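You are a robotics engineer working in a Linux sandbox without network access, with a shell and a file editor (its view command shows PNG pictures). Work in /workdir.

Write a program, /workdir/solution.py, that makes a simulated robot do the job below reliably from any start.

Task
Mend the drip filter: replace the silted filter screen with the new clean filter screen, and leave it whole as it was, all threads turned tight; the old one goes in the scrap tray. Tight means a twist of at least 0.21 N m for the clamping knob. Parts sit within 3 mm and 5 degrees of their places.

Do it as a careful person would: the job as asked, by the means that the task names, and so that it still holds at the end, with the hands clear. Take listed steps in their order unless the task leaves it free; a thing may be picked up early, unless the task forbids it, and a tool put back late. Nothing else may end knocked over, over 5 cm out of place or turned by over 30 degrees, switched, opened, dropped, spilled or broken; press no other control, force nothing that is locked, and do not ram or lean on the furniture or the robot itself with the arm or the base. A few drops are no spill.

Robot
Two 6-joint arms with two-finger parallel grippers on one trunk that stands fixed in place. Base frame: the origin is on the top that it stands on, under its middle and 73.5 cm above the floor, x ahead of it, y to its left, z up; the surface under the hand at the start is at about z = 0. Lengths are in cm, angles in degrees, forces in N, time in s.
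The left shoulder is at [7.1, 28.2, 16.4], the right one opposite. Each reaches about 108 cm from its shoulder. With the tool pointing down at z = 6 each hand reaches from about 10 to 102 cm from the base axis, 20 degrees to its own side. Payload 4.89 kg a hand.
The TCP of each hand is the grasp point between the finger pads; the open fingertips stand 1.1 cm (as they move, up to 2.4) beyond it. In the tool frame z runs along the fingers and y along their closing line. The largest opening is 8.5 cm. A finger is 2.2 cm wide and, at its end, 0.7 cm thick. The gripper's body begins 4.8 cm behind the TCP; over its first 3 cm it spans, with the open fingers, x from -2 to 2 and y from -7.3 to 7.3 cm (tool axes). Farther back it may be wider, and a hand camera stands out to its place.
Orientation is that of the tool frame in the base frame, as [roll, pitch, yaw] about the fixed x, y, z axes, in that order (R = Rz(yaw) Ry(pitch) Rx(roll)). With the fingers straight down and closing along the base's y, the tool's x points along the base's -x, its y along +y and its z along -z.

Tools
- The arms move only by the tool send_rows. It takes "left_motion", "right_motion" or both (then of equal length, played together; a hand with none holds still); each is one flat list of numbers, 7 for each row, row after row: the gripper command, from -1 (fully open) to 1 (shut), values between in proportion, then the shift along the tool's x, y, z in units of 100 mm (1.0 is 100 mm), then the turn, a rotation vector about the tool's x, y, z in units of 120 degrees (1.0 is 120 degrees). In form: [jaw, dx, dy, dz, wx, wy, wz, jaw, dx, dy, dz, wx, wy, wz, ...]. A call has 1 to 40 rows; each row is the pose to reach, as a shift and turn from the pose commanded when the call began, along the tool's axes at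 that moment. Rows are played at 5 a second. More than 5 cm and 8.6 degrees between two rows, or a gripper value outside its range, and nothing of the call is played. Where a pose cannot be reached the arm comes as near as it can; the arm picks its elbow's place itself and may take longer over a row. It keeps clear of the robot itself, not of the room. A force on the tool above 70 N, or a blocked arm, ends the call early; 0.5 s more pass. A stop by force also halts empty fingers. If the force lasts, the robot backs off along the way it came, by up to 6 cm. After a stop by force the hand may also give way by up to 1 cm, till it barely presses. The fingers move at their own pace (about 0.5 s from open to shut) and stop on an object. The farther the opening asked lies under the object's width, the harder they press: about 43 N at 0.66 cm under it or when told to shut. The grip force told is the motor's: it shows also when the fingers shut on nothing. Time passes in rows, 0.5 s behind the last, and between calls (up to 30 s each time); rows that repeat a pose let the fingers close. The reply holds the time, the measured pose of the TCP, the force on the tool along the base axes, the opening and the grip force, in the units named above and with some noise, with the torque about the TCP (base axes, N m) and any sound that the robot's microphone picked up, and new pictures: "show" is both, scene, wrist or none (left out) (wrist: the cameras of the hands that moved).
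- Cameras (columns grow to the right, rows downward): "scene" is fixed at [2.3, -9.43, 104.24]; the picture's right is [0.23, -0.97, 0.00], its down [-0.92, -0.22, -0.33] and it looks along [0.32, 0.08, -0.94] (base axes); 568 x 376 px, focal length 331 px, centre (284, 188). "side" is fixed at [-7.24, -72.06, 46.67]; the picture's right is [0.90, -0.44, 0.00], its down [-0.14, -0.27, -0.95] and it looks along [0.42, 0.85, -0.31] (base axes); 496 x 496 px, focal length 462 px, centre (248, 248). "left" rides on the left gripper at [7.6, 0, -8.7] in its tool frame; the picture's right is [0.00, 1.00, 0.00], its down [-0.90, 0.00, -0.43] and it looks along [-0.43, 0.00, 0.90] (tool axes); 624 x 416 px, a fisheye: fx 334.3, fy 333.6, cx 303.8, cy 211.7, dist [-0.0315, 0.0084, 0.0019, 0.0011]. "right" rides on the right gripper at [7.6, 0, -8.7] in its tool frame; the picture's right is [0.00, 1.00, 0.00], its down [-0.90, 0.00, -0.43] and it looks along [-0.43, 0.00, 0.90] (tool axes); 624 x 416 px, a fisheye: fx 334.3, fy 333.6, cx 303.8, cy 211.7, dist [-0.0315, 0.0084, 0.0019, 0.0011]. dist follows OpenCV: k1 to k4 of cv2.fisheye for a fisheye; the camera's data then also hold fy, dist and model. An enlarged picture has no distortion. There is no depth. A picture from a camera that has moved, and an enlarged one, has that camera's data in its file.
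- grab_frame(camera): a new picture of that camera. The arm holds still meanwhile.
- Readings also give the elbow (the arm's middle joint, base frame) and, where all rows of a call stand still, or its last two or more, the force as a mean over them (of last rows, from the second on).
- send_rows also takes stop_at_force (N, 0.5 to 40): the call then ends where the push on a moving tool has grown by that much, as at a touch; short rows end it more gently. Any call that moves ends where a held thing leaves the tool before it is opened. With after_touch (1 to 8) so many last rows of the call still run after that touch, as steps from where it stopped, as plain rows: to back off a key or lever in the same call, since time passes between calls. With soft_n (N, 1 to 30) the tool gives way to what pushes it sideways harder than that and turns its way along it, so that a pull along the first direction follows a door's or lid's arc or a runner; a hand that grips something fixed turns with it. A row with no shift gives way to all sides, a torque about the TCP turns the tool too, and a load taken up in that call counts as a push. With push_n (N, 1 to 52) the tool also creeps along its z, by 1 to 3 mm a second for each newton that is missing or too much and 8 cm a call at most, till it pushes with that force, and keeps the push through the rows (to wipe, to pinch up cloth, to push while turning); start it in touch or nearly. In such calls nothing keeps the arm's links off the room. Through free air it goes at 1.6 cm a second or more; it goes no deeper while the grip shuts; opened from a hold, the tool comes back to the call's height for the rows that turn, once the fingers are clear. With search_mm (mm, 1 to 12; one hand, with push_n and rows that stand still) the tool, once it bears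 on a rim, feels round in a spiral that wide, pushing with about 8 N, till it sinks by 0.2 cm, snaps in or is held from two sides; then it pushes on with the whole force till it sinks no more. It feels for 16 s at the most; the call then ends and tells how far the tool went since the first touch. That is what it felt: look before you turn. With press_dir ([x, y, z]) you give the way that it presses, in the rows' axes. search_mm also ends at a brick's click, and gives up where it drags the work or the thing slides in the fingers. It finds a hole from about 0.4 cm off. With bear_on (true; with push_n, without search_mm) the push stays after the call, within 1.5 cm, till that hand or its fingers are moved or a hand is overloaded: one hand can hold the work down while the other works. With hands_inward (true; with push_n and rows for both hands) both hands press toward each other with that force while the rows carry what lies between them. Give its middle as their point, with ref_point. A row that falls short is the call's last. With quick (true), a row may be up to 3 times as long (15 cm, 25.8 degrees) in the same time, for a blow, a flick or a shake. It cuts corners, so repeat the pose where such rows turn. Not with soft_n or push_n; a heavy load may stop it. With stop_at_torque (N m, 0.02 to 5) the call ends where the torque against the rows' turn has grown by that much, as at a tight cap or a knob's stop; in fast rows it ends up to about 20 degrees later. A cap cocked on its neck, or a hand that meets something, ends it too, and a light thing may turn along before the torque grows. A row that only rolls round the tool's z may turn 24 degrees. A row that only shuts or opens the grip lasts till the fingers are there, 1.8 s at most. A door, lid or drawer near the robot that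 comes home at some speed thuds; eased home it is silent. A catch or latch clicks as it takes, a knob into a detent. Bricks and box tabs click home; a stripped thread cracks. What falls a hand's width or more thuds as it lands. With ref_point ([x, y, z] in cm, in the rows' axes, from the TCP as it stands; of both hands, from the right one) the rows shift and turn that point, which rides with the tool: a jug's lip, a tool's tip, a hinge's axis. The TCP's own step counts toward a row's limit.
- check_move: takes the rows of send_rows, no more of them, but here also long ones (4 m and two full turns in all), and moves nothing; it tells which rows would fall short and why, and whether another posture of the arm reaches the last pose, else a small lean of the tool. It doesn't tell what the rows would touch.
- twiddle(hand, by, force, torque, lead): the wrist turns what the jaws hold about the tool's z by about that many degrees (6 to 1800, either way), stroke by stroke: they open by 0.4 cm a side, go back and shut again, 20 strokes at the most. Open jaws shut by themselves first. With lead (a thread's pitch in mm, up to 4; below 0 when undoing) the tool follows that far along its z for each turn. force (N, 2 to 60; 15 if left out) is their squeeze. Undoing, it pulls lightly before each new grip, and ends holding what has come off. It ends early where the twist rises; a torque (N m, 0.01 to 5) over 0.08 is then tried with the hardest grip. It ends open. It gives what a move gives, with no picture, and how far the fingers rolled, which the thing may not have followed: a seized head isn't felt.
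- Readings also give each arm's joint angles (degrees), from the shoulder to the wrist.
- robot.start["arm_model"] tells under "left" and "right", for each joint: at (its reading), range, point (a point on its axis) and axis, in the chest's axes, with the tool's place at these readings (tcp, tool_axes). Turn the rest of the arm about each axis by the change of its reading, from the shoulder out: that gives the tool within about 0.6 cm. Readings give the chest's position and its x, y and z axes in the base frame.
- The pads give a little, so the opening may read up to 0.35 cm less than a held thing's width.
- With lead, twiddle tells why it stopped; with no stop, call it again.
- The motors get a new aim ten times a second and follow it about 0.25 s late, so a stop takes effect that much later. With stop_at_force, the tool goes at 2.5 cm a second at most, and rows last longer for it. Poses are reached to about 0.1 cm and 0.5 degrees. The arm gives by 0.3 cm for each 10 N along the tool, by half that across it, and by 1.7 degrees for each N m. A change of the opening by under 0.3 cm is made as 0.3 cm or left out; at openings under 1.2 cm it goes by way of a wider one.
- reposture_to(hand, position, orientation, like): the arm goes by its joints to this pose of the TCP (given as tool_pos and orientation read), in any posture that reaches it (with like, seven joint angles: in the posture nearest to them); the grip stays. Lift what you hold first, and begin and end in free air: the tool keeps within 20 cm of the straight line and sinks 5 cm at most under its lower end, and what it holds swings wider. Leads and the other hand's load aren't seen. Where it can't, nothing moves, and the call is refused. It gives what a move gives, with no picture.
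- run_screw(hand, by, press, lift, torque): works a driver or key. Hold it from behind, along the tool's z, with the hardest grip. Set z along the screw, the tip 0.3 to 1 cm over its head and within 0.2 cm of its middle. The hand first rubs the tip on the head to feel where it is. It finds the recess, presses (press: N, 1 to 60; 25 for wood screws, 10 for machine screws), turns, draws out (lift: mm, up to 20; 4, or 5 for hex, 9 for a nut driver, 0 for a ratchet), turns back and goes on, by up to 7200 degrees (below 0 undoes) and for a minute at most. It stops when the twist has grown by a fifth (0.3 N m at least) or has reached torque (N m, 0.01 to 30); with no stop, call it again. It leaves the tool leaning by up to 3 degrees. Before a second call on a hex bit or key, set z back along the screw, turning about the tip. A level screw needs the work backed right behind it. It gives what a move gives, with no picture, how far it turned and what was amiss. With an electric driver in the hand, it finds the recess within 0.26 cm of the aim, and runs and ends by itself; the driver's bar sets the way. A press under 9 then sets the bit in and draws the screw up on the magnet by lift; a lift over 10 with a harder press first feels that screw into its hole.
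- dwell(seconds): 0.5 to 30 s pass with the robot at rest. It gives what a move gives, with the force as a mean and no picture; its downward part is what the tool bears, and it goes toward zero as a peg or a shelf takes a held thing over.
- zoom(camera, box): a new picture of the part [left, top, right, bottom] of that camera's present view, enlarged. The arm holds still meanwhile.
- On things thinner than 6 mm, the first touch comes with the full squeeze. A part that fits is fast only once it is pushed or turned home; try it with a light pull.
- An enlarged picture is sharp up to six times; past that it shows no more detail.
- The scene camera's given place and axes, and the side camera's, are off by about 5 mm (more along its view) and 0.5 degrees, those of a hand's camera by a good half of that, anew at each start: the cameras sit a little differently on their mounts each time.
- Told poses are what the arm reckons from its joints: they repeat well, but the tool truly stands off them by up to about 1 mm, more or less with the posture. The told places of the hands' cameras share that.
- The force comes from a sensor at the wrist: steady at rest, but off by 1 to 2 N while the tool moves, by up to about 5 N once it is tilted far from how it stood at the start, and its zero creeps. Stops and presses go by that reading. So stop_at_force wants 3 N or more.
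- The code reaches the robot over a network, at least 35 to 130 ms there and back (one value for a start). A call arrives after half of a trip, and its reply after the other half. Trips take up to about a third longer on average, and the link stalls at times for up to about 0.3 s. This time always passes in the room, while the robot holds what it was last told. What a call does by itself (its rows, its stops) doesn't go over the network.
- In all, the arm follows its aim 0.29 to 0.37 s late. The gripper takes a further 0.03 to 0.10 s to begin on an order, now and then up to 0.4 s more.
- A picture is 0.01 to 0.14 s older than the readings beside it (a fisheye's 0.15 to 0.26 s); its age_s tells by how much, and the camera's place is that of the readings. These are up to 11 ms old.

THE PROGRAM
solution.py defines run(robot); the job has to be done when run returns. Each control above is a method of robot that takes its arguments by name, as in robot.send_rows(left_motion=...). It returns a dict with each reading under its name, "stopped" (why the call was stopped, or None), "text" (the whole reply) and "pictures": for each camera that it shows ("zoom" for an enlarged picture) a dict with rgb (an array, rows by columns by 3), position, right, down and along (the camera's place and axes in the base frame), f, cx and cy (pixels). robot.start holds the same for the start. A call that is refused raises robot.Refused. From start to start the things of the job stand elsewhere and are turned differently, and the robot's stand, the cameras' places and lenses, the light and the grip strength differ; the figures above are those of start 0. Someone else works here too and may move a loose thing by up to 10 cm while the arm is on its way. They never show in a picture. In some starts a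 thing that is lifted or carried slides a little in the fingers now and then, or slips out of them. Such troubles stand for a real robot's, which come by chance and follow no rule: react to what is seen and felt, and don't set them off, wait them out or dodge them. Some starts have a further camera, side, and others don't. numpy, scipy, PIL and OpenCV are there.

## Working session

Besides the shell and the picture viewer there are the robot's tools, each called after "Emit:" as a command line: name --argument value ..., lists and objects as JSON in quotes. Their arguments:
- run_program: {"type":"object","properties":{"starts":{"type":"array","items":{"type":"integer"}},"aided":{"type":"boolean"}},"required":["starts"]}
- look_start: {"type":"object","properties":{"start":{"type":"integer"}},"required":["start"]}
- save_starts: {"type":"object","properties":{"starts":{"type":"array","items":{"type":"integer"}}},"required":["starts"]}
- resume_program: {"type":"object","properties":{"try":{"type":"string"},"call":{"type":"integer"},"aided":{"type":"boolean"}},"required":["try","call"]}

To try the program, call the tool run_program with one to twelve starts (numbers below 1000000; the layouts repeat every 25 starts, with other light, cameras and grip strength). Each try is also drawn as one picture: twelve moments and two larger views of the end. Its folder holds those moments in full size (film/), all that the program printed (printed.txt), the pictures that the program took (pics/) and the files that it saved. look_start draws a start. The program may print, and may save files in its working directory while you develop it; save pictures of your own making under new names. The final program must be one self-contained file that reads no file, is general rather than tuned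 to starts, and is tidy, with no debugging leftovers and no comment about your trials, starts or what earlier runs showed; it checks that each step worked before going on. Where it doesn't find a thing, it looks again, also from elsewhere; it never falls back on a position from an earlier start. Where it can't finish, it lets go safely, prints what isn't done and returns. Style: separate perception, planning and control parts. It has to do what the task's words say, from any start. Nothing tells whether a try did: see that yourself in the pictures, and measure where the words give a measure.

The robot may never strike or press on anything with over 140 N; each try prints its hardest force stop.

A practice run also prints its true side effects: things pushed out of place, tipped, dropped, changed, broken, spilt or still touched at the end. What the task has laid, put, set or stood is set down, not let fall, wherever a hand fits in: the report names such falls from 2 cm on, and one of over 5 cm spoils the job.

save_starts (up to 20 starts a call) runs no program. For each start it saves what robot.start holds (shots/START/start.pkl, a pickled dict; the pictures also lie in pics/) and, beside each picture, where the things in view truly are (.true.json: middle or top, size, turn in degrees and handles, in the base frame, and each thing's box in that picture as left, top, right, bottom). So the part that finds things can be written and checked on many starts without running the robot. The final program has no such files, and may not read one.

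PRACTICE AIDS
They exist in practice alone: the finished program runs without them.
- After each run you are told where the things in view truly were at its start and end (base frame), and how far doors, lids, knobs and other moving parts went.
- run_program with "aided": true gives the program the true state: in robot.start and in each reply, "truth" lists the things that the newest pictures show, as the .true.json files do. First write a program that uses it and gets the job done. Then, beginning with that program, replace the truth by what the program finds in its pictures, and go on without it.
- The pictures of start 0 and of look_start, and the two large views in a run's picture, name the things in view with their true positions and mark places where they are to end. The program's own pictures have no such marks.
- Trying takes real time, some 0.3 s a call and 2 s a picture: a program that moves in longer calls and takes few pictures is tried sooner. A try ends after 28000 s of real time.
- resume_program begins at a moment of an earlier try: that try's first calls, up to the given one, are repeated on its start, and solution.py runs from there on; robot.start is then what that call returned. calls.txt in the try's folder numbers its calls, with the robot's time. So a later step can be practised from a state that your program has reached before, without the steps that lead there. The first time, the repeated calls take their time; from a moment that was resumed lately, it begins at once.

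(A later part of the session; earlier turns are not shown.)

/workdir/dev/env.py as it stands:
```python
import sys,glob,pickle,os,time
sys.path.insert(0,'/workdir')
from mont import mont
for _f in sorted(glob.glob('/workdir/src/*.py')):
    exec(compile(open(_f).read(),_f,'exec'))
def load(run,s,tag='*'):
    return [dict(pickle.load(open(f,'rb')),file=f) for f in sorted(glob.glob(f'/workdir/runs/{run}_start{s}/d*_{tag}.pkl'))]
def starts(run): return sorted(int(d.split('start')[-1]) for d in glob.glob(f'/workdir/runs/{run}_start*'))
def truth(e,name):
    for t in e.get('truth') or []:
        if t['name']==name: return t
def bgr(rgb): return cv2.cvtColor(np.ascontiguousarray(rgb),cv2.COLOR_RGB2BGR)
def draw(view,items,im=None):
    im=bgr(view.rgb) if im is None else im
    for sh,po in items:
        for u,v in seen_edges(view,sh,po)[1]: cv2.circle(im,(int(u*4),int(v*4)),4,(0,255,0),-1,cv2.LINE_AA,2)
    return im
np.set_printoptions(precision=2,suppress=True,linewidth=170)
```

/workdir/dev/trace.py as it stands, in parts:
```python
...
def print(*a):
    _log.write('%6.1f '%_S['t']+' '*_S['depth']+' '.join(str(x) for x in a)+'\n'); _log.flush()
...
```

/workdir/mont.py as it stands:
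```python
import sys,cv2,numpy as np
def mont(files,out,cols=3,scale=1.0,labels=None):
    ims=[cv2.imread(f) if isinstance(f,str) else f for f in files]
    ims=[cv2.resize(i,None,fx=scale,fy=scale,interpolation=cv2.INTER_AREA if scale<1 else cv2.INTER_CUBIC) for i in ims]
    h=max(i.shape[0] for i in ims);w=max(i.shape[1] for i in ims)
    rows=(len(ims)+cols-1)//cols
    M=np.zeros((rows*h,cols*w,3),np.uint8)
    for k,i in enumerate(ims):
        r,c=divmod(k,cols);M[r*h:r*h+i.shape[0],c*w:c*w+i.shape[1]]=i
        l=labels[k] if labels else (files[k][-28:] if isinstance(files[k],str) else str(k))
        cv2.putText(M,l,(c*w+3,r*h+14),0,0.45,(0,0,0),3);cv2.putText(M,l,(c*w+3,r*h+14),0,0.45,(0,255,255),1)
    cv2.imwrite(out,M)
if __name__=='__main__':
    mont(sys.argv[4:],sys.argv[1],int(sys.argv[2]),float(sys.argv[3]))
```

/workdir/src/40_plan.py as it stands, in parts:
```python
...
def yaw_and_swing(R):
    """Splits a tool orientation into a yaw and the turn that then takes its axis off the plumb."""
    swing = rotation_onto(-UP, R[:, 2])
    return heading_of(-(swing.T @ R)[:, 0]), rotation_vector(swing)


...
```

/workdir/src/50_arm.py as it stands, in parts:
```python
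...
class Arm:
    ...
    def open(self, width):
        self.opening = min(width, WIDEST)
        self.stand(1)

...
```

```bash
cd /workdir && sed -n 1,128p src/40_plan.py; sed -n 224,324p src/40_plan.py
```

```text
# ======================================================================================
# Planning: the arm's kinematics, the bench's solids, grasps and free places
# ======================================================================================


FINGER_REACH = 2.3  # how far the fingertips stand beyond the TCP
SAFE_HEIGHT = 20.0  # what is above this passes over everything on the board
EASY_REACH = 66.0   # how far from the shoulder the plumb hand works at ease
CAMERA_PLACE = np.array([7.6, 0.0, -8.7])
YAWS = sorted(range(-165, 181, 15), key=abs)


def pointing_down(yaw=0.0, lean=0.0):
    """A tool orientation. At yaw 0 the camera is on the robot's side; a lean lifts it."""
    return rotation(yaw * UP) @ rotation([0, lean, 0]) @ np.diag([-1.0, 1.0, -1.0])


def yaw_and_swing(R):
    """Splits a tool orientation into a yaw and the turn that then takes its axis off the plumb."""
    swing = rotation_onto(-UP, R[:, 2])
    return heading_of(-(swing.T @ R)[:, 0]), rotation_vector(swing)


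class Linkage:
    """An arm's joints and links."""

    def __init__(self, start, side):
        model = start["arm_model"][side]
        chest = Pose(np.array(start["chest position"], float), np.array(start["chest axes"], float).T)
        self.at, self.range = np.array(model["at"], float), np.array(model["range"], float)
        self.points, self.axes = chest.apply(model["point"]), np.array(model["axis"], float) @ chest.R.T
        tool_axes = Rotation.from_matrix(np.array(model["tool_axes"], float).T).as_matrix()
        self.tool = chest @ Pose(np.array(model["tcp"], float), tool_axes)

    def forward(self, joints):
        """The tool's pose, and each joint's point and axis."""
        moved, points, axes = Pose(np.zeros(3)), [], []
        turns = rotation(self.axes * (joints - self.at)[:, None])
        for point, axis, turn in zip(self.points, self.axes, turns):
            points.append(moved.apply(point))
            axes.append(moved.R @ axis)
            moved = moved @ Pose(point - turn @ point, turn)
        return moved @ self.tool, np.array(points), np.array(axes)

    def solve(self, goal, near):
        """Joint angles for a tool pose, in the posture of `near`; None if there are none."""
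        joints = np.array(near, float)
        for _ in range(40):
            tool, points, axes = self.forward(joints)
            error = np.concatenate([goal.p - tool.p, 0.5 * rotation_vector(goal.R @ tool.R.T)])
            if np.linalg.norm(error) < 0.05:
                joints[6] = (joints[6] + 180) % 360 - 180
                room = np.minimum(joints - self.range[:, 0], self.range[:, 1] - joints)
                return joints if np.delete(room, 2).min() > 4 else None
            jacobian = np.concatenate([np.radians(np.cross(axes, tool.p - points)), 0.5 * axes], axis=1)
            step = jacobian @ np.linalg.solve(jacobian.T @ jacobian + 1e-3 * np.eye(6), error)
            joints += step / max(1, np.abs(step).max() / 15)
        return None

    def is_folded(self, joints):
        """Whether the wrist is so near the arm's foot that a leaning hand may bring it against the shoulder."""
        _, points, _ = self.forward(joints)
        return level_distance(points[4], points[0]) < 16

    def spheres(self, joints):
        """The arm from its shoulder to its wrist, as middles and radii."""
        _, points, axes = self.forward(joints)
        outward = unit(np.dot(points[1] - points[0], axes[1]) * axes[1])
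        elbow = points[3] + outward * np.dot(points[1] - points[3], outward)
        bones = ((points[1], elbow, 8.0), (points[3], points[4], 5.5), (points[4], points[5], 5.5))
        middles = np.concatenate([np.linspace(a, b, 6) for a, b, _ in bones])
        return middles, np.repeat([radius for *_, radius in bones], 6)


def hand_spheres(opening):
    """The hand in its own frame, as middles and radii that include the room each needs."""
    pad, knuckle = opening / 2 + 0.35, 3.2 + opening / 4
    spheres = [(x, y, z, 0.45) for x in (-0.75, 0.75) for y in (-pad, pad) for z in (FINGER_REACH - 0.35, 0.5, -0.9)]
    spheres += [(0, y, -2.0, 1.4) for y in (-pad - 0.7, pad + 0.7)]
    spheres += [(0, y, -3.9, 1.7) for y in (-pad - 1.4, pad + 1.4)]
    spheres += [(0, y, -6.8, 2.3) for y in np.linspace(-knuckle, knuckle, 5)]
    spheres += [(0, 0, z, 4.5) for z in (-11, -15)] + [(0, 0, z, 5.5) for z in (-19.5, -24.5)]
    spheres += [(8.2, 0, -9.9, 2.8), (5.0, 0, -11.5, 2.5)]
    spheres = np.array(spheres)
    return spheres[:, :3], spheres[:, 3]


def past_fingers(tool, opening, points):
    """Those of the points that the hand's camera sees past the fingers."""
    middles, radii = hand_spheres(opening)
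    fingers = middles[:, 2] > CAMERA_PLACE[2]
    rays = unit(tool.inverse().apply(points) - CAMERA_PLACE)
    misses = np.linalg.norm(np.cross(rays[:, None], middles[fingers] - CAMERA_PLACE), axis=-1) - radii[fingers]
    return points[misses.min(axis=1) > 0.5]


@dataclass
class Solid:
    """A box, or a cylinder about its z, given by its middle and its half sizes."""
    pose: Pose
    half: tuple
    round: bool = False

    @classmethod
    def standing(cls, pose, half, top, round=False):
        return cls(Pose(at_height(pose.p, top - 20), pose.R), (*half, 20), round)

    @classmethod
    def ball(cls, middle, radius):
        return cls(Pose(middle), (radius, radius, radius), True)

    @classmethod
    def of(cls, shape, pose):
        return cls(Pose(shape.middle(pose), pose.R), (shape.radius, shape.radius, shape.height / 2), True)

    def distance(self, points):
        local = np.abs(self.pose.inverse().apply(points))
        beyond = local - self.half
        if self.round:
            beyond = np.stack([np.hypot(local[..., 0], local[..., 1]) - self.half[0], beyond[..., 2]], axis=-1)
        return np.linalg.norm(np.maximum(beyond, 0), axis=-1) + np.minimum(beyond.max(axis=-1), 0)


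ROBOT_SOLIDS = (Solid.standing(Pose(np.array([1.0, 0, 0])), (7, 7), 14, True),
                Solid(Pose(np.array([-3.0, 0, 40])), (4, 4, 40), True),
                *(Solid.standing(Pose(np.array([6.0, y, 0])), (10, 10), 10, True) for y in (-42, 42)))



def is_in_tray(part, pose, tray):
    outline = tray.inverse().apply(pose.apply(part.outline()))
    return np.all(np.abs(outline[:, :2]) < TRAY_HALF + 0.3) and outline[:, 2].min() < TRAY_FLOOR + 0.6


class Planner:
    """Chooses poses for the working arm."""

    def __init__(self, bench, arm):
        self.bench, self.linkage, self.posture = bench, arm.linkage, arm.joints
        self.refused = []  # poses that the arm turned out not to reach
        self.shunned = []  # places where a part could not be set down

    def joints_at(self, tool):
        return self.linkage.solve(tool, self.posture)

    def room(self, tool, opening, without=None):
        """How near the arm and the hand, as it shuts, come to any obstacle; below 0 where the pose will not do."""
        if any(level_distance(tool.p, pose.p) < 6 and tool.turn_to(pose) < 40 for pose in self.refused):
            return -np.inf
        obstacles = self.bench.obstacles(without)
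        room = min(gap(obstacles, tool.apply(middles), radii).min()
                   for middles, radii in map(hand_spheres, (opening, opening - 1.8)))
        if room < 0:
            return room
        postures = self.joints_at(tool), self.joints_at(Pose(at_height(tool.p, SAFE_HEIGHT + 8), tool.R))
        if any(joints is None or tool.tilt < 160 and self.linkage.is_folded(joints) for joints in postures):
            return -np.inf
        middles, radii = self.linkage.spheres(postures[0])
        return min(room, gap(obstacles[len(ROBOT_SOLIDS):] + self.bench.floors(), middles, radii).min(),
                   gap(ROBOT_SOLIDS, middles[-6:], radii[-6:]).min())

    def roomiest(self, tools, opening, without=None, enough=1.5):
        """The first of the tool poses with enough room, else the one with the most."""
        best, most = None, 0.0
        for tool in tools:
            room = self.room(tool, opening, without)
            if room > most:
                best, most = tool, room
            if room > enough:
                break
        if best is None:
            raise Trouble("there is no room for the hand")
        return best

    def over_floor(self, tool, opening):
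        """The tool pose, raised as far as the hand needs to clear what is under it."""
        middles, radii = hand_spheres(opening)
        return tool.shifted(max(0.0, 0.12 - gap(self.bench.floors(), tool.apply(middles), radii).min()) * UP)

    def grasps_from_above(self, part, pose):
        lean = rotation_onto(UP, pose.axis) if pose.tilt > 2 else np.eye(3)
        for yaw in YAWS:
            yield self.over_floor(Pose(pose.apply(part.grip * UP), lean @ pointing_down(yaw)), opening_for(part))

    def grasps_to_turn(self, part, pose):
        """Leaning grasps on a fallen part, from which the hand can give it a quarter turn toward upright."""
        upside_down, opening = pose.tilt > 110, opening_for(part)
        turn = pose.tilt - 90 * upside_down
        pinch = pose.apply((part.height - part.pinch if upside_down and part.is_long else part.pinch) * UP)
        sides = YAWS if pose.tilt > 172 else [heading_of(pose.axis)]
        for share, camera_up, side in itertools.product((0.5, 0.4, 0.6, 0.3, 0.7), (1, -1), sides):
            R = pointing_down(side + 90 - 90 * camera_up, camera_up * share * turn)
            tool = self.over_floor(Pose(pinch - (0.8 if part.is_long else 1.4) * R[:, 2], R), opening)
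            hold, (across, _, along) = tool.inverse() @ pose, tool.inverse().apply(pinch)
            turned = resting_on(at_height(self.bench.board.p, PLATE_TOP), part, hold, pointing_down(0, lean_for(hold)))
            drop = self.over_floor(turned, opening).p[2] - turned.p[2]
            if abs(across) < 0.85 and along < FINGER_REACH - 0.3 and drop < (0.2 if part.is_long else 1.4):
                yield tool

    def grasps_to_shift(self, part, pose):
        """Plumb grasps on a fallen part, good only for taking it to a place with more room."""
        for share, turn in itertools.product((0.5, 0.3, 0.7, 0.15, 0.85), (0, 180)):
            point = pose.apply(share * part.height * UP) + 0.8 * UP
            yield self.over_floor(Pose(point, pointing_down(heading_of(pose.axis) + turn)), opening_for(part))

    def grasp(self, part, pose, cramped=True):
        if pose.tilt < UPRIGHT:
            return self.roomiest(self.grasps_from_above(part, pose), opening_for(part), part)
        try:
            return self.roomiest(self.grasps_to_turn(part, pose), opening_for(part), part, enough=0.6)
        except Trouble:
            if not cramped:
                raise
            return self.roomiest(self.grasps_to_shift(part, pose), opening_for(part), part)

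    def set_down(self, part, hold, place):
        """The tool pose at which the held part, or else a fingertip, just rests on a place."""
        tools = (resting_on(place, part, hold, pointing_down(yaw, lean_for(hold))) for yaw in YAWS)
        return self.roomiest((self.over_floor(tool, opening_for(part)) for tool in tools), opening_for(part), part)

    def sees(self, tool, target, part):
        """Whether the line from the hand's camera to a target passes the arm and the obstacles."""
        joints = self.joints_at(tool)
        if joints is None:
            return False
        sight = np.linspace(tool.apply(CAMERA_PLACE), target, 10)[1:-2]
        shoulder = [Solid.ball(middle, radius) for middle, radius in zip(*self.linkage.spheres(joints))][:3]
        return gap(self.bench.obstacles(part) + shoulder, sight).min() > 0.5
```

```bash
cd /workdir && python3 - <<'E'
exec(open('dev/env.py').read())
for n in (56,58,60,62,64,66,68,69,71,72):
    d=pickle.load(open(glob.glob(f'runs/046_start830/d{n:03d}_*.pkl')[0],'rb'))
    p,R=d['tool']; print(n,p,round(yaw_and_swing(R)[0]),yaw_and_swing(R)[1])
E
ls runs/046_start830/film; awk '$2>370 && $2<381 || $2>486 && $2<500' runs/046_start830/calls.txt
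```

```text
56 [29.75 42.1   6.08] 0 [0.  0.1 0. ]
58 [29.69 42.05  5.97] -45 [-0.07  0.07  0.  ]
60 [29.8  42.13  5.88] 45 [0. 0. 0.]
62 [29.75 42.12  5.91] -90 [-0.1  0.2  0. ]
64 [29.76 42.1   5.92] 90 [0.1 0.  0. ]
66 [29.73 42.08  5.93] -135 [-0.07  0.07  0.  ]
68 [29.73 42.14  5.96] 135 [0. 0. 0.]
69 [29.75 42.1   4.08] 135 [0. 0. 0.]
71 [29.94 42.25  5.94] 135 [ 0.28 -0.14  0.  ]
72 [29.94 42.27  3.82] 135 [-0.21 -0.21  0.  ]
00_0s.png
01_35s.png
02_58s.png
03_100s.png
04_147s.png
05_206s.png
06_263s.png
07_370s.png
08_511s.png
09_668s.png
10_752s.png
11_857s.png
253 371.2 s send_rows
254 371.3 s check_move
255 373.5 s send_rows
256 373.6 s zoom
257 374.9 s send_rows
258 377.0 s send_rows
259 379.2 s send_rows
260 380.3 s send_rows
337 487.1 s send_rows
338 488.3 s send_rows
339 488.4 s zoom
340 489.8 s send_rows
341 491.1 s send_rows
342 493.2 s send_rows
343 493.2 s zoom
344 494.6 s send_rows
345 495.6 s send_rows
346 497.7 s send_rows
347 498.9 s send_rows
```

View /workdir/runs/046_start830/film.png

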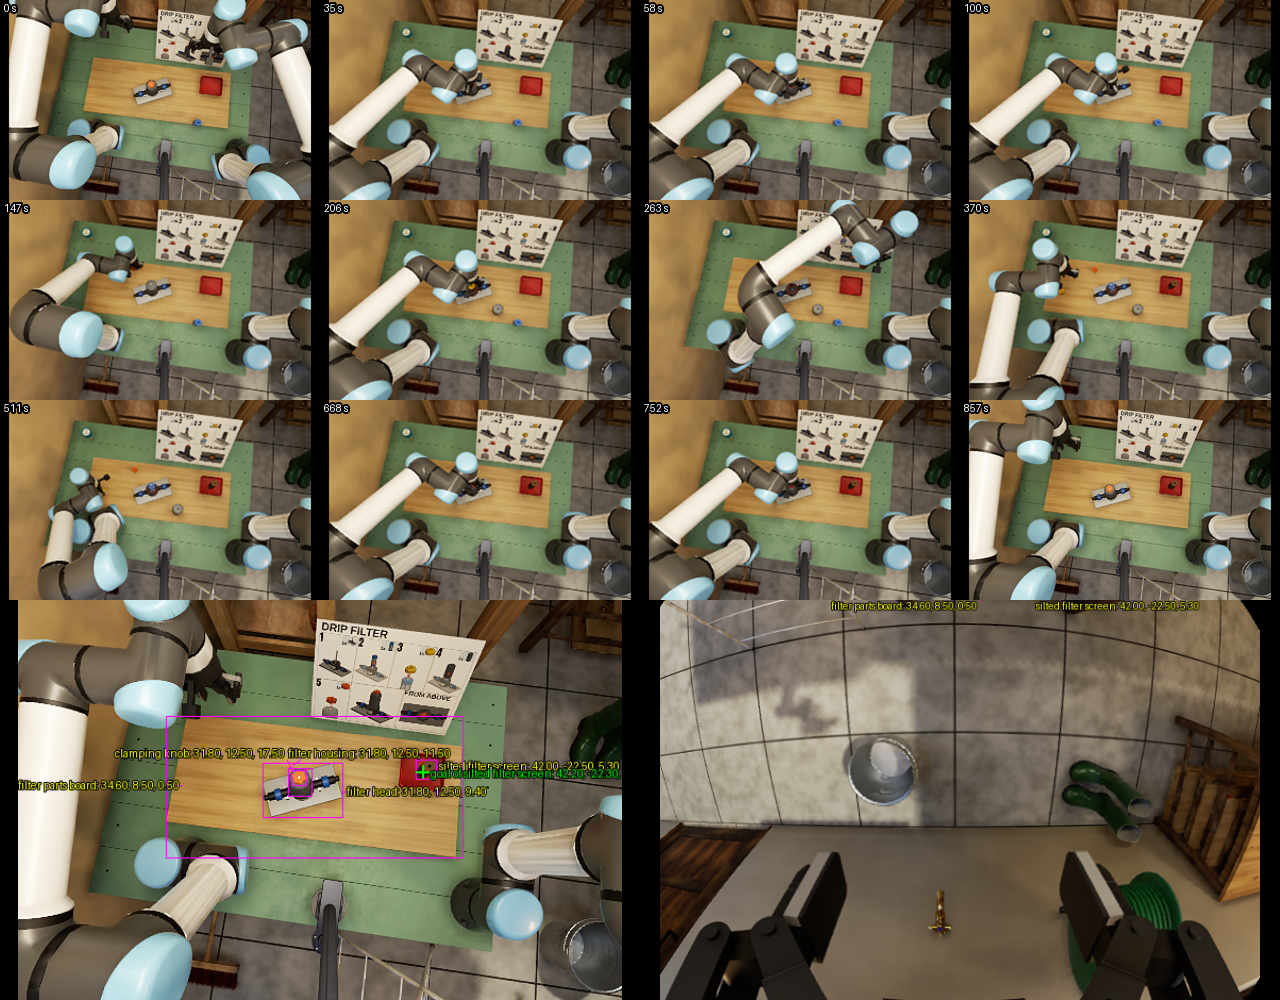

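```bash
cd /workdir; ls; ls src; wc -l src/*.py; ls runs | tail -5
```

```text
__pycache__
build.sh
cl.sh
dev
lg.sh
mont.py
pics
runs
sec.sh
shots
solution.py
src
src_bak1
src_bak2
src_bak3
start0
tab.py
v
10_geometry.py
20_vision.py
30_things.py
40_plan.py
50_arm.py
60_scout.py
70_job.py
80_run.py
  213 src/10_geometry.py
  257 src/20_vision.py
  226 src/30_things.py
  369 src/40_plan.py
  192 src/50_arm.py
  197 src/60_scout.py
  301 src/70_job.py
   86 src/80_run.py
 1841 total
046_start829
046_start830
046_start831
046_start833
046_start835
```

```bash
cd /workdir; cat src/50_arm.py src/70_job.py
```

```text
# ======================================================================================
# Control: one arm
# ======================================================================================

ROW_SHIFT, ROW_TURN, ROW_ROLL, MOST_ROWS = 4.0, 8.0, 22.0, 40
WIDEST = 8.5


class Arm:
    """Moves a hand through poses in the base frame and keeps its latest readings."""

    def __init__(self, robot, side):
        self.robot, self.side = robot, side
        self.linkage = Linkage(robot.start, side)
        self._read(robot.start)
        self.aim = self.pose
        self.opening = self.width

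    def _read(self, reply):
        def reading(name):
            return np.array(reply[f"{self.side}_{name}"], float)

        R = Rotation.from_euler("xyz", reading("orientation"), degrees=True).as_matrix()
        self.pose = Pose(reading("tool_pos"), R)
        self.joints = reading("joint angles")
        self.width = float(reading("gripper_width"))
        self.force, self.moment = reading("contact_force"), reading("moment")

    def _order(self, control, **arguments):
        """Works one of the robot's controls; returns why it stopped, if it did."""
        try:
            reply = control(**arguments)
        except self.robot.Refused as refusal:
            raise Trouble(f"the robot refused: {refusal}") from refusal
        self._read(reply)
        return reply["stopped"]

    def _play(self, steps, goal, **options):
        """Plays rows of (shift, turn) in the tool's axes; returns why they stopped, if they did."""
        jaw = 1 - 2 * self.opening / WIDEST
        rows = [float(x) for shift, turn in steps for x in (np.clip(jaw, -1, 1), *shift / 10, *turn / 120)]
        stopped = self._order(self.robot.send_rows, **{f"{self.side}_motion": rows}, **options)
        self.aim = self.pose if stopped or "push_n" in options else goal
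        if stopped and "left the tool" in stopped:
            raise Slipped("the part slipped out of the fingers")
        return stopped

    def _trim_aim(self):
        """In free air, a lasting gap between aim and pose means that the aim has drifted."""
        gap = self.pose.p - self.aim.p
        turn = rotation_vector(self.pose.R @ self.aim.R.T)
        self.aim = Pose(self.pose.p - np.clip(gap, -0.04, 0.04), rotation(-np.clip(turn, -0.15, 0.15)) @ self.pose.R)

    def _line(self, goal, pace, rest, **options):
        shift = self.aim.R.T @ (goal.p - self.aim.p)
        turn = rotation_vector(self.aim.R.T @ goal.R)
        count = int(max(np.linalg.norm(shift) / pace, np.linalg.norm(turn) / ROW_TURN)) + 1
        if count + rest > MOST_ROWS:
            halfway = self.aim.toward(goal, 0.5)
            return self._line(halfway, pace, 0, **options) or self._line(goal, pace, rest, **options)
        shares = [min(k / count, 1) for k in range(1, count + rest + 1)]
        return self._play([(shift * s, turn * s) for s in shares], goal, **options)

    def move(self, goal, pace=ROW_SHIFT, rest=1):
        """Goes straight to a pose through free air."""
        stopped = self._line(goal, pace, rest)
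        if not stopped and not self.is_at(goal, 0.3):
            stopped = self._line(goal, pace, 3)
        self._trim_aim()
        if stopped:
            raise OutOfReach(goal, stopped)
        self._expect(goal)

    def _expect(self, goal):
        if not self.is_at(goal, 0.6):
            self._trim_aim()
            raise OutOfReach(goal)

    def settle(self, goal, pace=ROW_SHIFT):
        """Like move, but as exactly as the arm allows."""
        self.move(goal, pace, rest=2)
        for _ in range(2):
            if not self.is_at(goal, 0.07):
                self.move(goal, pace, rest=2)

    def raise_to(self, z):
        if self.aim.p[2] < z - 0.3:
            self.move(Pose(at_height(self.aim.p, z), self.aim.R), pace=3.0)

    def is_at(self, goal, slack):
        return np.linalg.norm(self.pose.p - goal.p) < slack and self.pose.turn_to(goal) < 6 * slack

    def feel(self, goal, force=4.0, pace=0.4):
        """Goes slowly toward a pose; returns whether a touch ended that early."""
        touched = self._line(goal, pace, 1, stop_at_force=force)
        if not touched:
            self._expect(goal)
        return bool(touched)

    def roll(self, degrees, to=None, pace=ROW_ROLL, **options):
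        """Turns the hand about its own axis, clockwise seen from behind, on its way to a point."""
        to = self.aim.p if to is None else to
        shift = self.aim.R.T @ (to - self.aim.p)
        count = int(abs(degrees) / pace) + 1
        steps = [(shift * k / count, degrees * UP * k / count) for k in range(1, count + 1)]
        return self._play(steps, Pose(to, self.aim.R @ rotation(degrees * UP)), **options)

    def follow(self, poses):
        steps = [self.aim.inverse() @ pose for pose in poses]
        if self._play([(step.p, rotation_vector(step.R)) for step in steps], poses[-1]):
            raise Trouble("the hand was stopped")

    def stand(self, rows=2, **options):
        return self._play([(np.zeros(3), np.zeros(3))] * rows, self.aim, **options)

    def open(self, width):
        self.opening = min(width, WIDEST)
        self.stand(1)

    def shut(self):
        self.opening = 0.0
        self.stand(2)

    def can_reach(self, goal):
        """Asks the robot whether it would get straight to a pose without meeting itself."""
        step = self.aim.inverse() @ goal
        row = [float(x) for x in (0, *step.p / 10, *rotation_vector(step.R) / 120)]
        return "fall short" not in self.robot.check_move(**{f"{self.side}_motion": row})["text"]

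    def wind_wrist(self, angle):
        """Rolls the hand until its last joint reads this angle."""
        if self.roll(self.joints[6] - angle):
            raise Trouble("the wrist was stopped")

    def twist_to(self, torque, degrees):
        """Turns what is between the fingers clockwise, stroke by stroke; returns whether it took that torque."""
        stopped = self._order(self.robot.twiddle, hand=self.side, by=degrees, force=30, torque=torque, lead=10 * PITCH)
        self.aim, self.opening = self.pose, self.width
        return "torque asked" in (stopped or "")


class Pilot:
    """Takes the working hand, and what it holds, from place to place over the top of things."""

    def __init__(self, arm, planner):
        self.arm, self.planner = arm, planner
        self.load = None  # the held part
        self.hold = None  # its pose in the tool's frame

    @property
    def load_pose(self):
        return self.arm.pose @ self.hold

    @property
    def holds_from_above(self):
        return angle_between(self.hold.axis, -UP) < 20

    @property
    def holds_firmly(self):
        return self.holds_from_above and self.hold.p[2] < self.load.grip + 1.6

    def safe_z(self, R):
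        """The TCP height at which the hand and its load clear everything, even if a long load slides."""
        middles, radii = hand_spheres(self.arm.width)
        lowest = ((middles @ R.T)[:, 2] - radii).min()
        if self.load:
            lowest = min(lowest, (self.hold.apply(self.load.outline()) @ R.T)[:, 2].min() - 1.8 * self.load.is_long)
        return SAFE_HEIGHT - lowest

    def rise(self):
        self.arm.raise_to(self.safe_z(self.arm.aim.R))

    def travel(self, goal):
        arm = self.arm
        if level_distance(arm.aim.p, goal.p) > 0.3 or not arm.is_at(Pose(arm.pose.p, goal.R), 0.3):
            self.rise()
            high = Pose(at_height(goal.p, max(goal.p[2], self.safe_z(goal.R))), goal.R)
            for pose in self.planner.path(arm.aim, arm.joints, high):
                arm.move(Pose(at_height(pose.p, max(pose.p[2], self.safe_z(pose.R))), pose.R), rest=0)
        if arm.aim.p[2] - goal.p[2] > 3 and not arm.can_reach(goal):
            raise OutOfReach(goal)
        arm.settle(goal, pace=3.0)

    def hover(self, goal):
        self.travel(Pose(at_height(goal.p, self.safe_z(goal.R)), goal.R))

    def look_at(self, target, offset=(0, 0), z=0.0, part=None):
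        """Goes to a safe height over a point, with the TCP so far ahead of it and beside it."""
        z = max(z, self.safe_z(pointing_down()))
        self.travel(self.planner.viewpoint(target, z, offset, self.arm.width, part))


# ======================================================================================
# Control: handling the parts
# ======================================================================================

WRIST_SWEEP = 155.0        # a stroke takes the last joint from this angle to its opposite
THREAD_MOUTH = 17.45       # the height of the knob's underside where its thread begins to take
TIGHTENING_TORQUE = 0.37   # N m; the knob counts as tight from 0.21 on
FINAL_TURN = 15.0          # degrees beyond that, as the torque is restless under a hard grip and peaks early


class Fitter:
    """Takes, lays down, fits and screws the filter's parts. Each skill checks its own outcome."""

    def __init__(self, scout):
        self.scout, self.pilot, self.arm, self.bench = scout, scout.pilot, scout.arm, scout.bench
        self.planner = self.pilot.planner

    # ---- taking and letting go

    def reach_for(self, part, pose):
        """Brings the open fingers round a part; returns its pose as seen from there."""
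        arm, scout = self.arm, self.scout
        grasp = self.planner.grasp(part, pose)
        top = max(pose.apply(part.outline())[:, 2].max(), ROD_TIP * self.bench.is_round_rod(part, pose))
        back = (pose.axis if 2 < pose.tilt < UPRIGHT else UP) * (top + FINGER_REACH + 1.2 - grasp.p[2])
        arm.open(opening_for(part))
        self.pilot.travel(grasp.shifted(back))
        seen = scout.confirm(part, pose, 1.2)
        if seen is None:
            raise Trouble(f"the {part.name} is no longer where it was")
        grasp = self.planner.over_floor(grasp.shifted(part.middle(seen) - part.middle(pose)), arm.opening)
        arm.settle(grasp.shifted(back))
        if arm.feel(grasp) and arm.pose.p[2] > grasp.p[2] + 0.3:
            raise Trouble(f"the fingers met something at the {part.name}")
        pose = scout.confirm(part, seen, 0.6, between_fingers=True)
        if pose is None:
            raise Trouble(f"the {part.name} is not between the fingers")
        centred = Pose(at_height(grasp.p + part.middle(pose) - part.middle(seen), arm.aim.p[2]), grasp.R)
        if level_distance(arm.pose.p, centred.p) > 0.07:
            arm.settle(centred)
        return pose

    def shut_on(self, part):
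        self.arm.shut()
        if not 1.7 * part.radius < self.arm.width < 2.1 * part.radius:
            raise Trouble(f"the fingers did not shut on the {part.name}")

    def lift(self):
        """Lifts the held part; one that is round the rod is drawn straight off it."""
        part, pose = self.pilot.load, self.pilot.load_pose
        if self.bench.is_round_rod(part, pose):
            tool = self.over_rod(pose.p[2] + 0.3) if pose.tilt > 2 else self.arm.aim
            clear = tool.shifted((ROD_TIP + 0.5 - pose.p[2]) * UP)
            if pose.tilt > 2 and self.arm.feel(tool, force=12) or self.arm.feel(clear, force=8, pace=0.5):
                self.let_go()
                raise Trouble(f"the {part.name} sticks on the rod")
        self.pilot.rise()
        self.scout.check_hold()

    def pick_up(self, part):
        pose = self.reach_for(part, self.scout.find_part(part))
        self.shut_on(part)
        if part is KNOB and pose.p[2] > CONE.seat and pose.tilt < UPRIGHT:
            pose = self.unscrew(pose)
        self.note_load(part, pose)
        self.lift()

    def note_load(self, part, pose):
        self.bench.forget(part)
        self.pilot.load, self.pilot.hold = part, self.arm.pose.inverse() @ pose

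    def take(self, part):
        """Ends with the part held from above. One that has fallen over is stood up first."""
        for _ in range(6):
            if self.pilot.load is None:
                self.pick_up(part)
            if self.pilot.holds_from_above:
                return
            self.park()
            pose = self.bench.loose[part]
            if pose.tilt < UPRIGHT:
                self.bench.loose[part] = self.scout.examine(part, part.middle(pose)) or pose
        raise Trouble(f"the {part.name} could not be stood upright")

    def note_release(self):
        self.bench.loose[self.pilot.load] = self.pilot.load_pose
        self.pilot.load = None

    def let_go(self):
        self.arm.open(opening_for(self.pilot.load))
        self.note_release()
        self.pilot.rise()

    def recover(self, slipped):
        """After a trouble: takes the hand back to a safe height, open unless it carries a part."""
        if slipped:
            self.pilot.load = None
            self.arm.stand(8)
        if self.pilot.load:
            return self.lift()
        if self.arm.opening == 0:
            self.arm.open(self.arm.width + 1.8)
        self.pilot.rise()
        self.arm.open(WIDEST)

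    # ---- laying down

    def set_down(self, place):
        part, arm, pilot = self.pilot.load, self.arm, self.pilot
        self.scout.check_hold()
        pilot.travel(self.planner.set_down(part, pilot.hold, place).shifted(3.2 * UP))
        self.scout.check_hold()
        tool = self.planner.over_floor(resting_on(place, part, pilot.hold, arm.aim.R), arm.width)
        arm.settle(tool.shifted(3.0 * UP))
        lowest = self.planner.over_floor(tool.shifted(-2.0 * UP), arm.width)
        if not arm.feel(lowest.shifted(-1.2 * UP), force=3.0, pace=0.3):
            raise Trouble(f"nothing bore the {part.name} where it was to stand")
        if arm.pose.p[2] > tool.p[2] + 0.5 and self.scout.check_hold():
            tool = self.planner.over_floor(resting_on(place, part, pilot.hold, arm.aim.R), arm.width)
            if arm.pose.p[2] > tool.p[2] + 0.8:
                raise Trouble(f"something is in the way of the {part.name}")
        self.let_go()

    def park(self):
        """Sets the held part down on the board."""
        for place in self.planner.free_places(self.pilot.load, self.pilot.hold):
            try:
                if self.scout.is_bare_board(place, 3.0):
                    return self.set_down(place)
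            except Trouble:
                self.planner.shunned.append(place)
                raise
        raise Trouble("there is no free place on the board")

    def scrap(self):
        self.scout.find_tray()
        self.set_down(self.planner.place_in_tray())
        if not self.is_scrapped():
            raise Trouble(f"the {SILTED.name} is not in the tray")

    def is_scrapped(self):
        pose = self.scout.find_part(SILTED)
        self.scout.find_tray()
        return is_in_tray(SILTED, pose, self.bench.tray)

    # ---- putting on the rod

    def over_rod(self, z):
        """The tool pose that holds the part upright on the rod's axis, its underside at a height."""
        return resting_on(at_height(self.bench.head.p, z), self.pilot.load, self.pilot.hold, self.arm.aim.R)

    def measure_hold(self):
        """A part whose hold is poor, or cannot be measured, is set down to be taken afresh."""
        if not (self.scout.check_hold() and self.pilot.holds_firmly):
            name = self.pilot.load.name
            self.park()
            raise Trouble(f"the {name} did not sit well in the fingers")

    def lower_to(self, z, slack):
        """Lowers the held part along the rod until it bears; returns whether it got down to z."""
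        if not self.arm.feel(self.over_rod(z - 0.6)):
            raise Trouble(f"nothing bore the {self.pilot.load.name} on the rod")
        if self.pilot.load_pose.p[2] > z + 0.25:
            self.scout.check_hold()
        return self.pilot.load_pose.p[2] < z + slack

    def slip_onto_rod(self, z, slack, wrist=None):
        """Brings the held part over the rod and down it, until its underside is at a height."""
        arm = self.arm
        self.scout.find_rod()
        self.measure_hold()
        self.pilot.hover(self.over_rod(ROD_TIP))
        if wrist is not None:
            arm.wind_wrist(wrist)
        self.measure_hold()
        arm.settle(self.over_rod(ROD_TIP + 0.6), pace=1.0)
        if self.lower_to(z, slack):
            return
        arm.settle(self.over_rod(self.pilot.load_pose.p[2] + 0.4))
        if self.lower_to(z, slack):
            return
        arm.stand(push_n=6, search_mm=4)
        if level_distance(self.pilot.load_pose.p, self.bench.head.p) < 0.5:
            self.scout.note_rod(self.pilot.load_pose.p)
        arm.move(arm.aim.shifted(0.15 * UP))
        if not self.lower_to(z, slack):
            raise Trouble(f"the {self.pilot.load.name} did not go down the rod")

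    def put_on_rod(self):
        part = self.pilot.load
        self.slip_onto_rod(part.seat, 0.9)
        self.let_go()
        self.check_seat(part)

    def check_seat(self, part):
        seat = self.bench.seat(part)
        pose = self.scout.look_for(part, seat)
        if not pose or np.linalg.norm(part.middle(pose) - part.middle(seat)) > 0.3 or pose.tilt > 3.5:
            raise Trouble(f"the {part.name} does not sit in its place")
        self.bench.forget(part)
        self.bench.stack.append(part)

    # ---- the clamping knob

    def stroke(self, degrees, z, **options):
        """Turns the gripped knob, following its thread from the TCP height z; returns whether that was stopped."""
        return self.arm.roll(degrees, at_height(self.bench.head.p, z - PITCH * degrees / 360), **options)

    def regrip(self, wrist, z):
        arm = self.arm
        arm.open(opening_for(KNOB))
        arm.wind_wrist(wrist)
        centred = Pose(at_height(self.bench.head.p, z), pointing_down(yaw_and_swing(arm.aim.R)[0]))
        if not arm.is_at(centred, 0.1):
            arm.settle(centred)
        self.shut_on(KNOB)

    def comes_up(self):
        """Whether the gripped knob follows a light pull."""
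        start = self.arm.aim
        if self.arm.feel(start.shifted(0.5 * UP), pace=0.1):
            self.arm.move(start)
            return False
        return True

    def unscrew(self, pose):
        """Undoes the gripped knob until it is free; returns its pose then."""
        arm = self.arm
        z, grip = arm.aim.p[2], arm.aim.p[2] - pose.p[2]
        seems_free = pose.p[2] > THREAD_MOUTH - 0.2 or not self.bench.is_round_rod(KNOB, pose)
        if seems_free and self.comes_up():
            return pose.shifted((arm.pose.p[2] - z) * UP)
        self.scout.note_rod(pose.p)
        for _ in range(14):
            self.regrip(-WRIST_SWEEP, z)
            if self.stroke(-2 * WRIST_SWEEP, z):
                raise Trouble("the hand was stopped while undoing the clamping knob")
            z = arm.aim.p[2]
            if z - grip > THREAD_MOUTH - 0.15 and self.comes_up():
                return Pose(arm.pose.p - grip * UP)
        raise Trouble("the clamping knob does not come off")

    def start_thread(self):
        """Sets the held knob on the rod's tip and gives it its first turn."""
        self.slip_onto_rod(THREAD_MOUTH, 0.22, wrist=WRIST_SWEEP)
        self.note_release()
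        start, rod = self.arm.aim.shifted(-0.08 * UP), self.bench.head.p
        turns = np.linspace(0, 2 * WRIST_SWEEP - 10, MOST_ROWS - 1)
        self.arm.follow([start.turned(rotation(-turn * UP), rod).shifted(-PITCH * turn / 360 * UP) for turn in turns])
        self.arm.open(opening_for(KNOB))
        self.pilot.rise()

    def is_knob_on_thread(self):
        pose = self.scout.find_part(KNOB)
        return self.bench.is_round_rod(KNOB, pose) and pose.tilt < 4 and pose.p[2] < THREAD_MOUTH + 0.25

    def run_down(self):
        """Turns the knob down until it bears on the housing."""
        arm = self.arm
        pose = self.reach_for(KNOB, self.bench.pose_of(KNOB))
        self.scout.note_rod(pose.p)
        z, grip, stalls = arm.aim.p[2], arm.aim.p[2] - pose.p[2], 0
        for stroke in range(14):
            self.regrip(WRIST_SWEEP, z)
            pace = ROW_ROLL if z - grip > KNOB.seat + 0.25 else ROW_TURN
            stalls += bool(self.stroke(2 * WRIST_SWEEP, z, pace=pace, stop_at_torque=0.14))
            z = arm.aim.p[2]
            self.bench.loose[KNOB] = Pose(at_height(self.bench.head.p, z - grip))
            if stalls and z - grip < KNOB.seat + 0.3:
                return
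            if stalls > 2 or stroke == 0 and self.comes_up():
                break
        self.note_load(KNOB, self.unscrew(Pose(arm.pose.p - grip * UP)))
        raise Trouble("the clamping knob did not run down its thread")

    def tighten(self):
        """Tightens the knob, tries that torque once more with a fresh grip, and gives it a last short turn."""
        arm = self.arm
        arm.open(opening_for(KNOB))
        arm.wind_wrist(60.0)
        reached = 0
        for _ in range(4):
            reached += arm.twist_to(TIGHTENING_TORQUE, 30 if reached else 180)
            if reached == 2:
                self.shut_on(KNOB)
                arm.roll(FINAL_TURN, pace=0.5)
                arm.open(opening_for(KNOB))
                return self.pilot.rise()
        raise Trouble("the clamping knob does not get tight")

    def screw_on(self):
        if self.pilot.load or not self.is_knob_on_thread():
            self.take(KNOB)
            self.start_thread()
            if not self.is_knob_on_thread():
                raise Trouble("the clamping knob did not take the thread")
        self.run_down()
        self.tighten()
        self.check_seat(KNOB)
```

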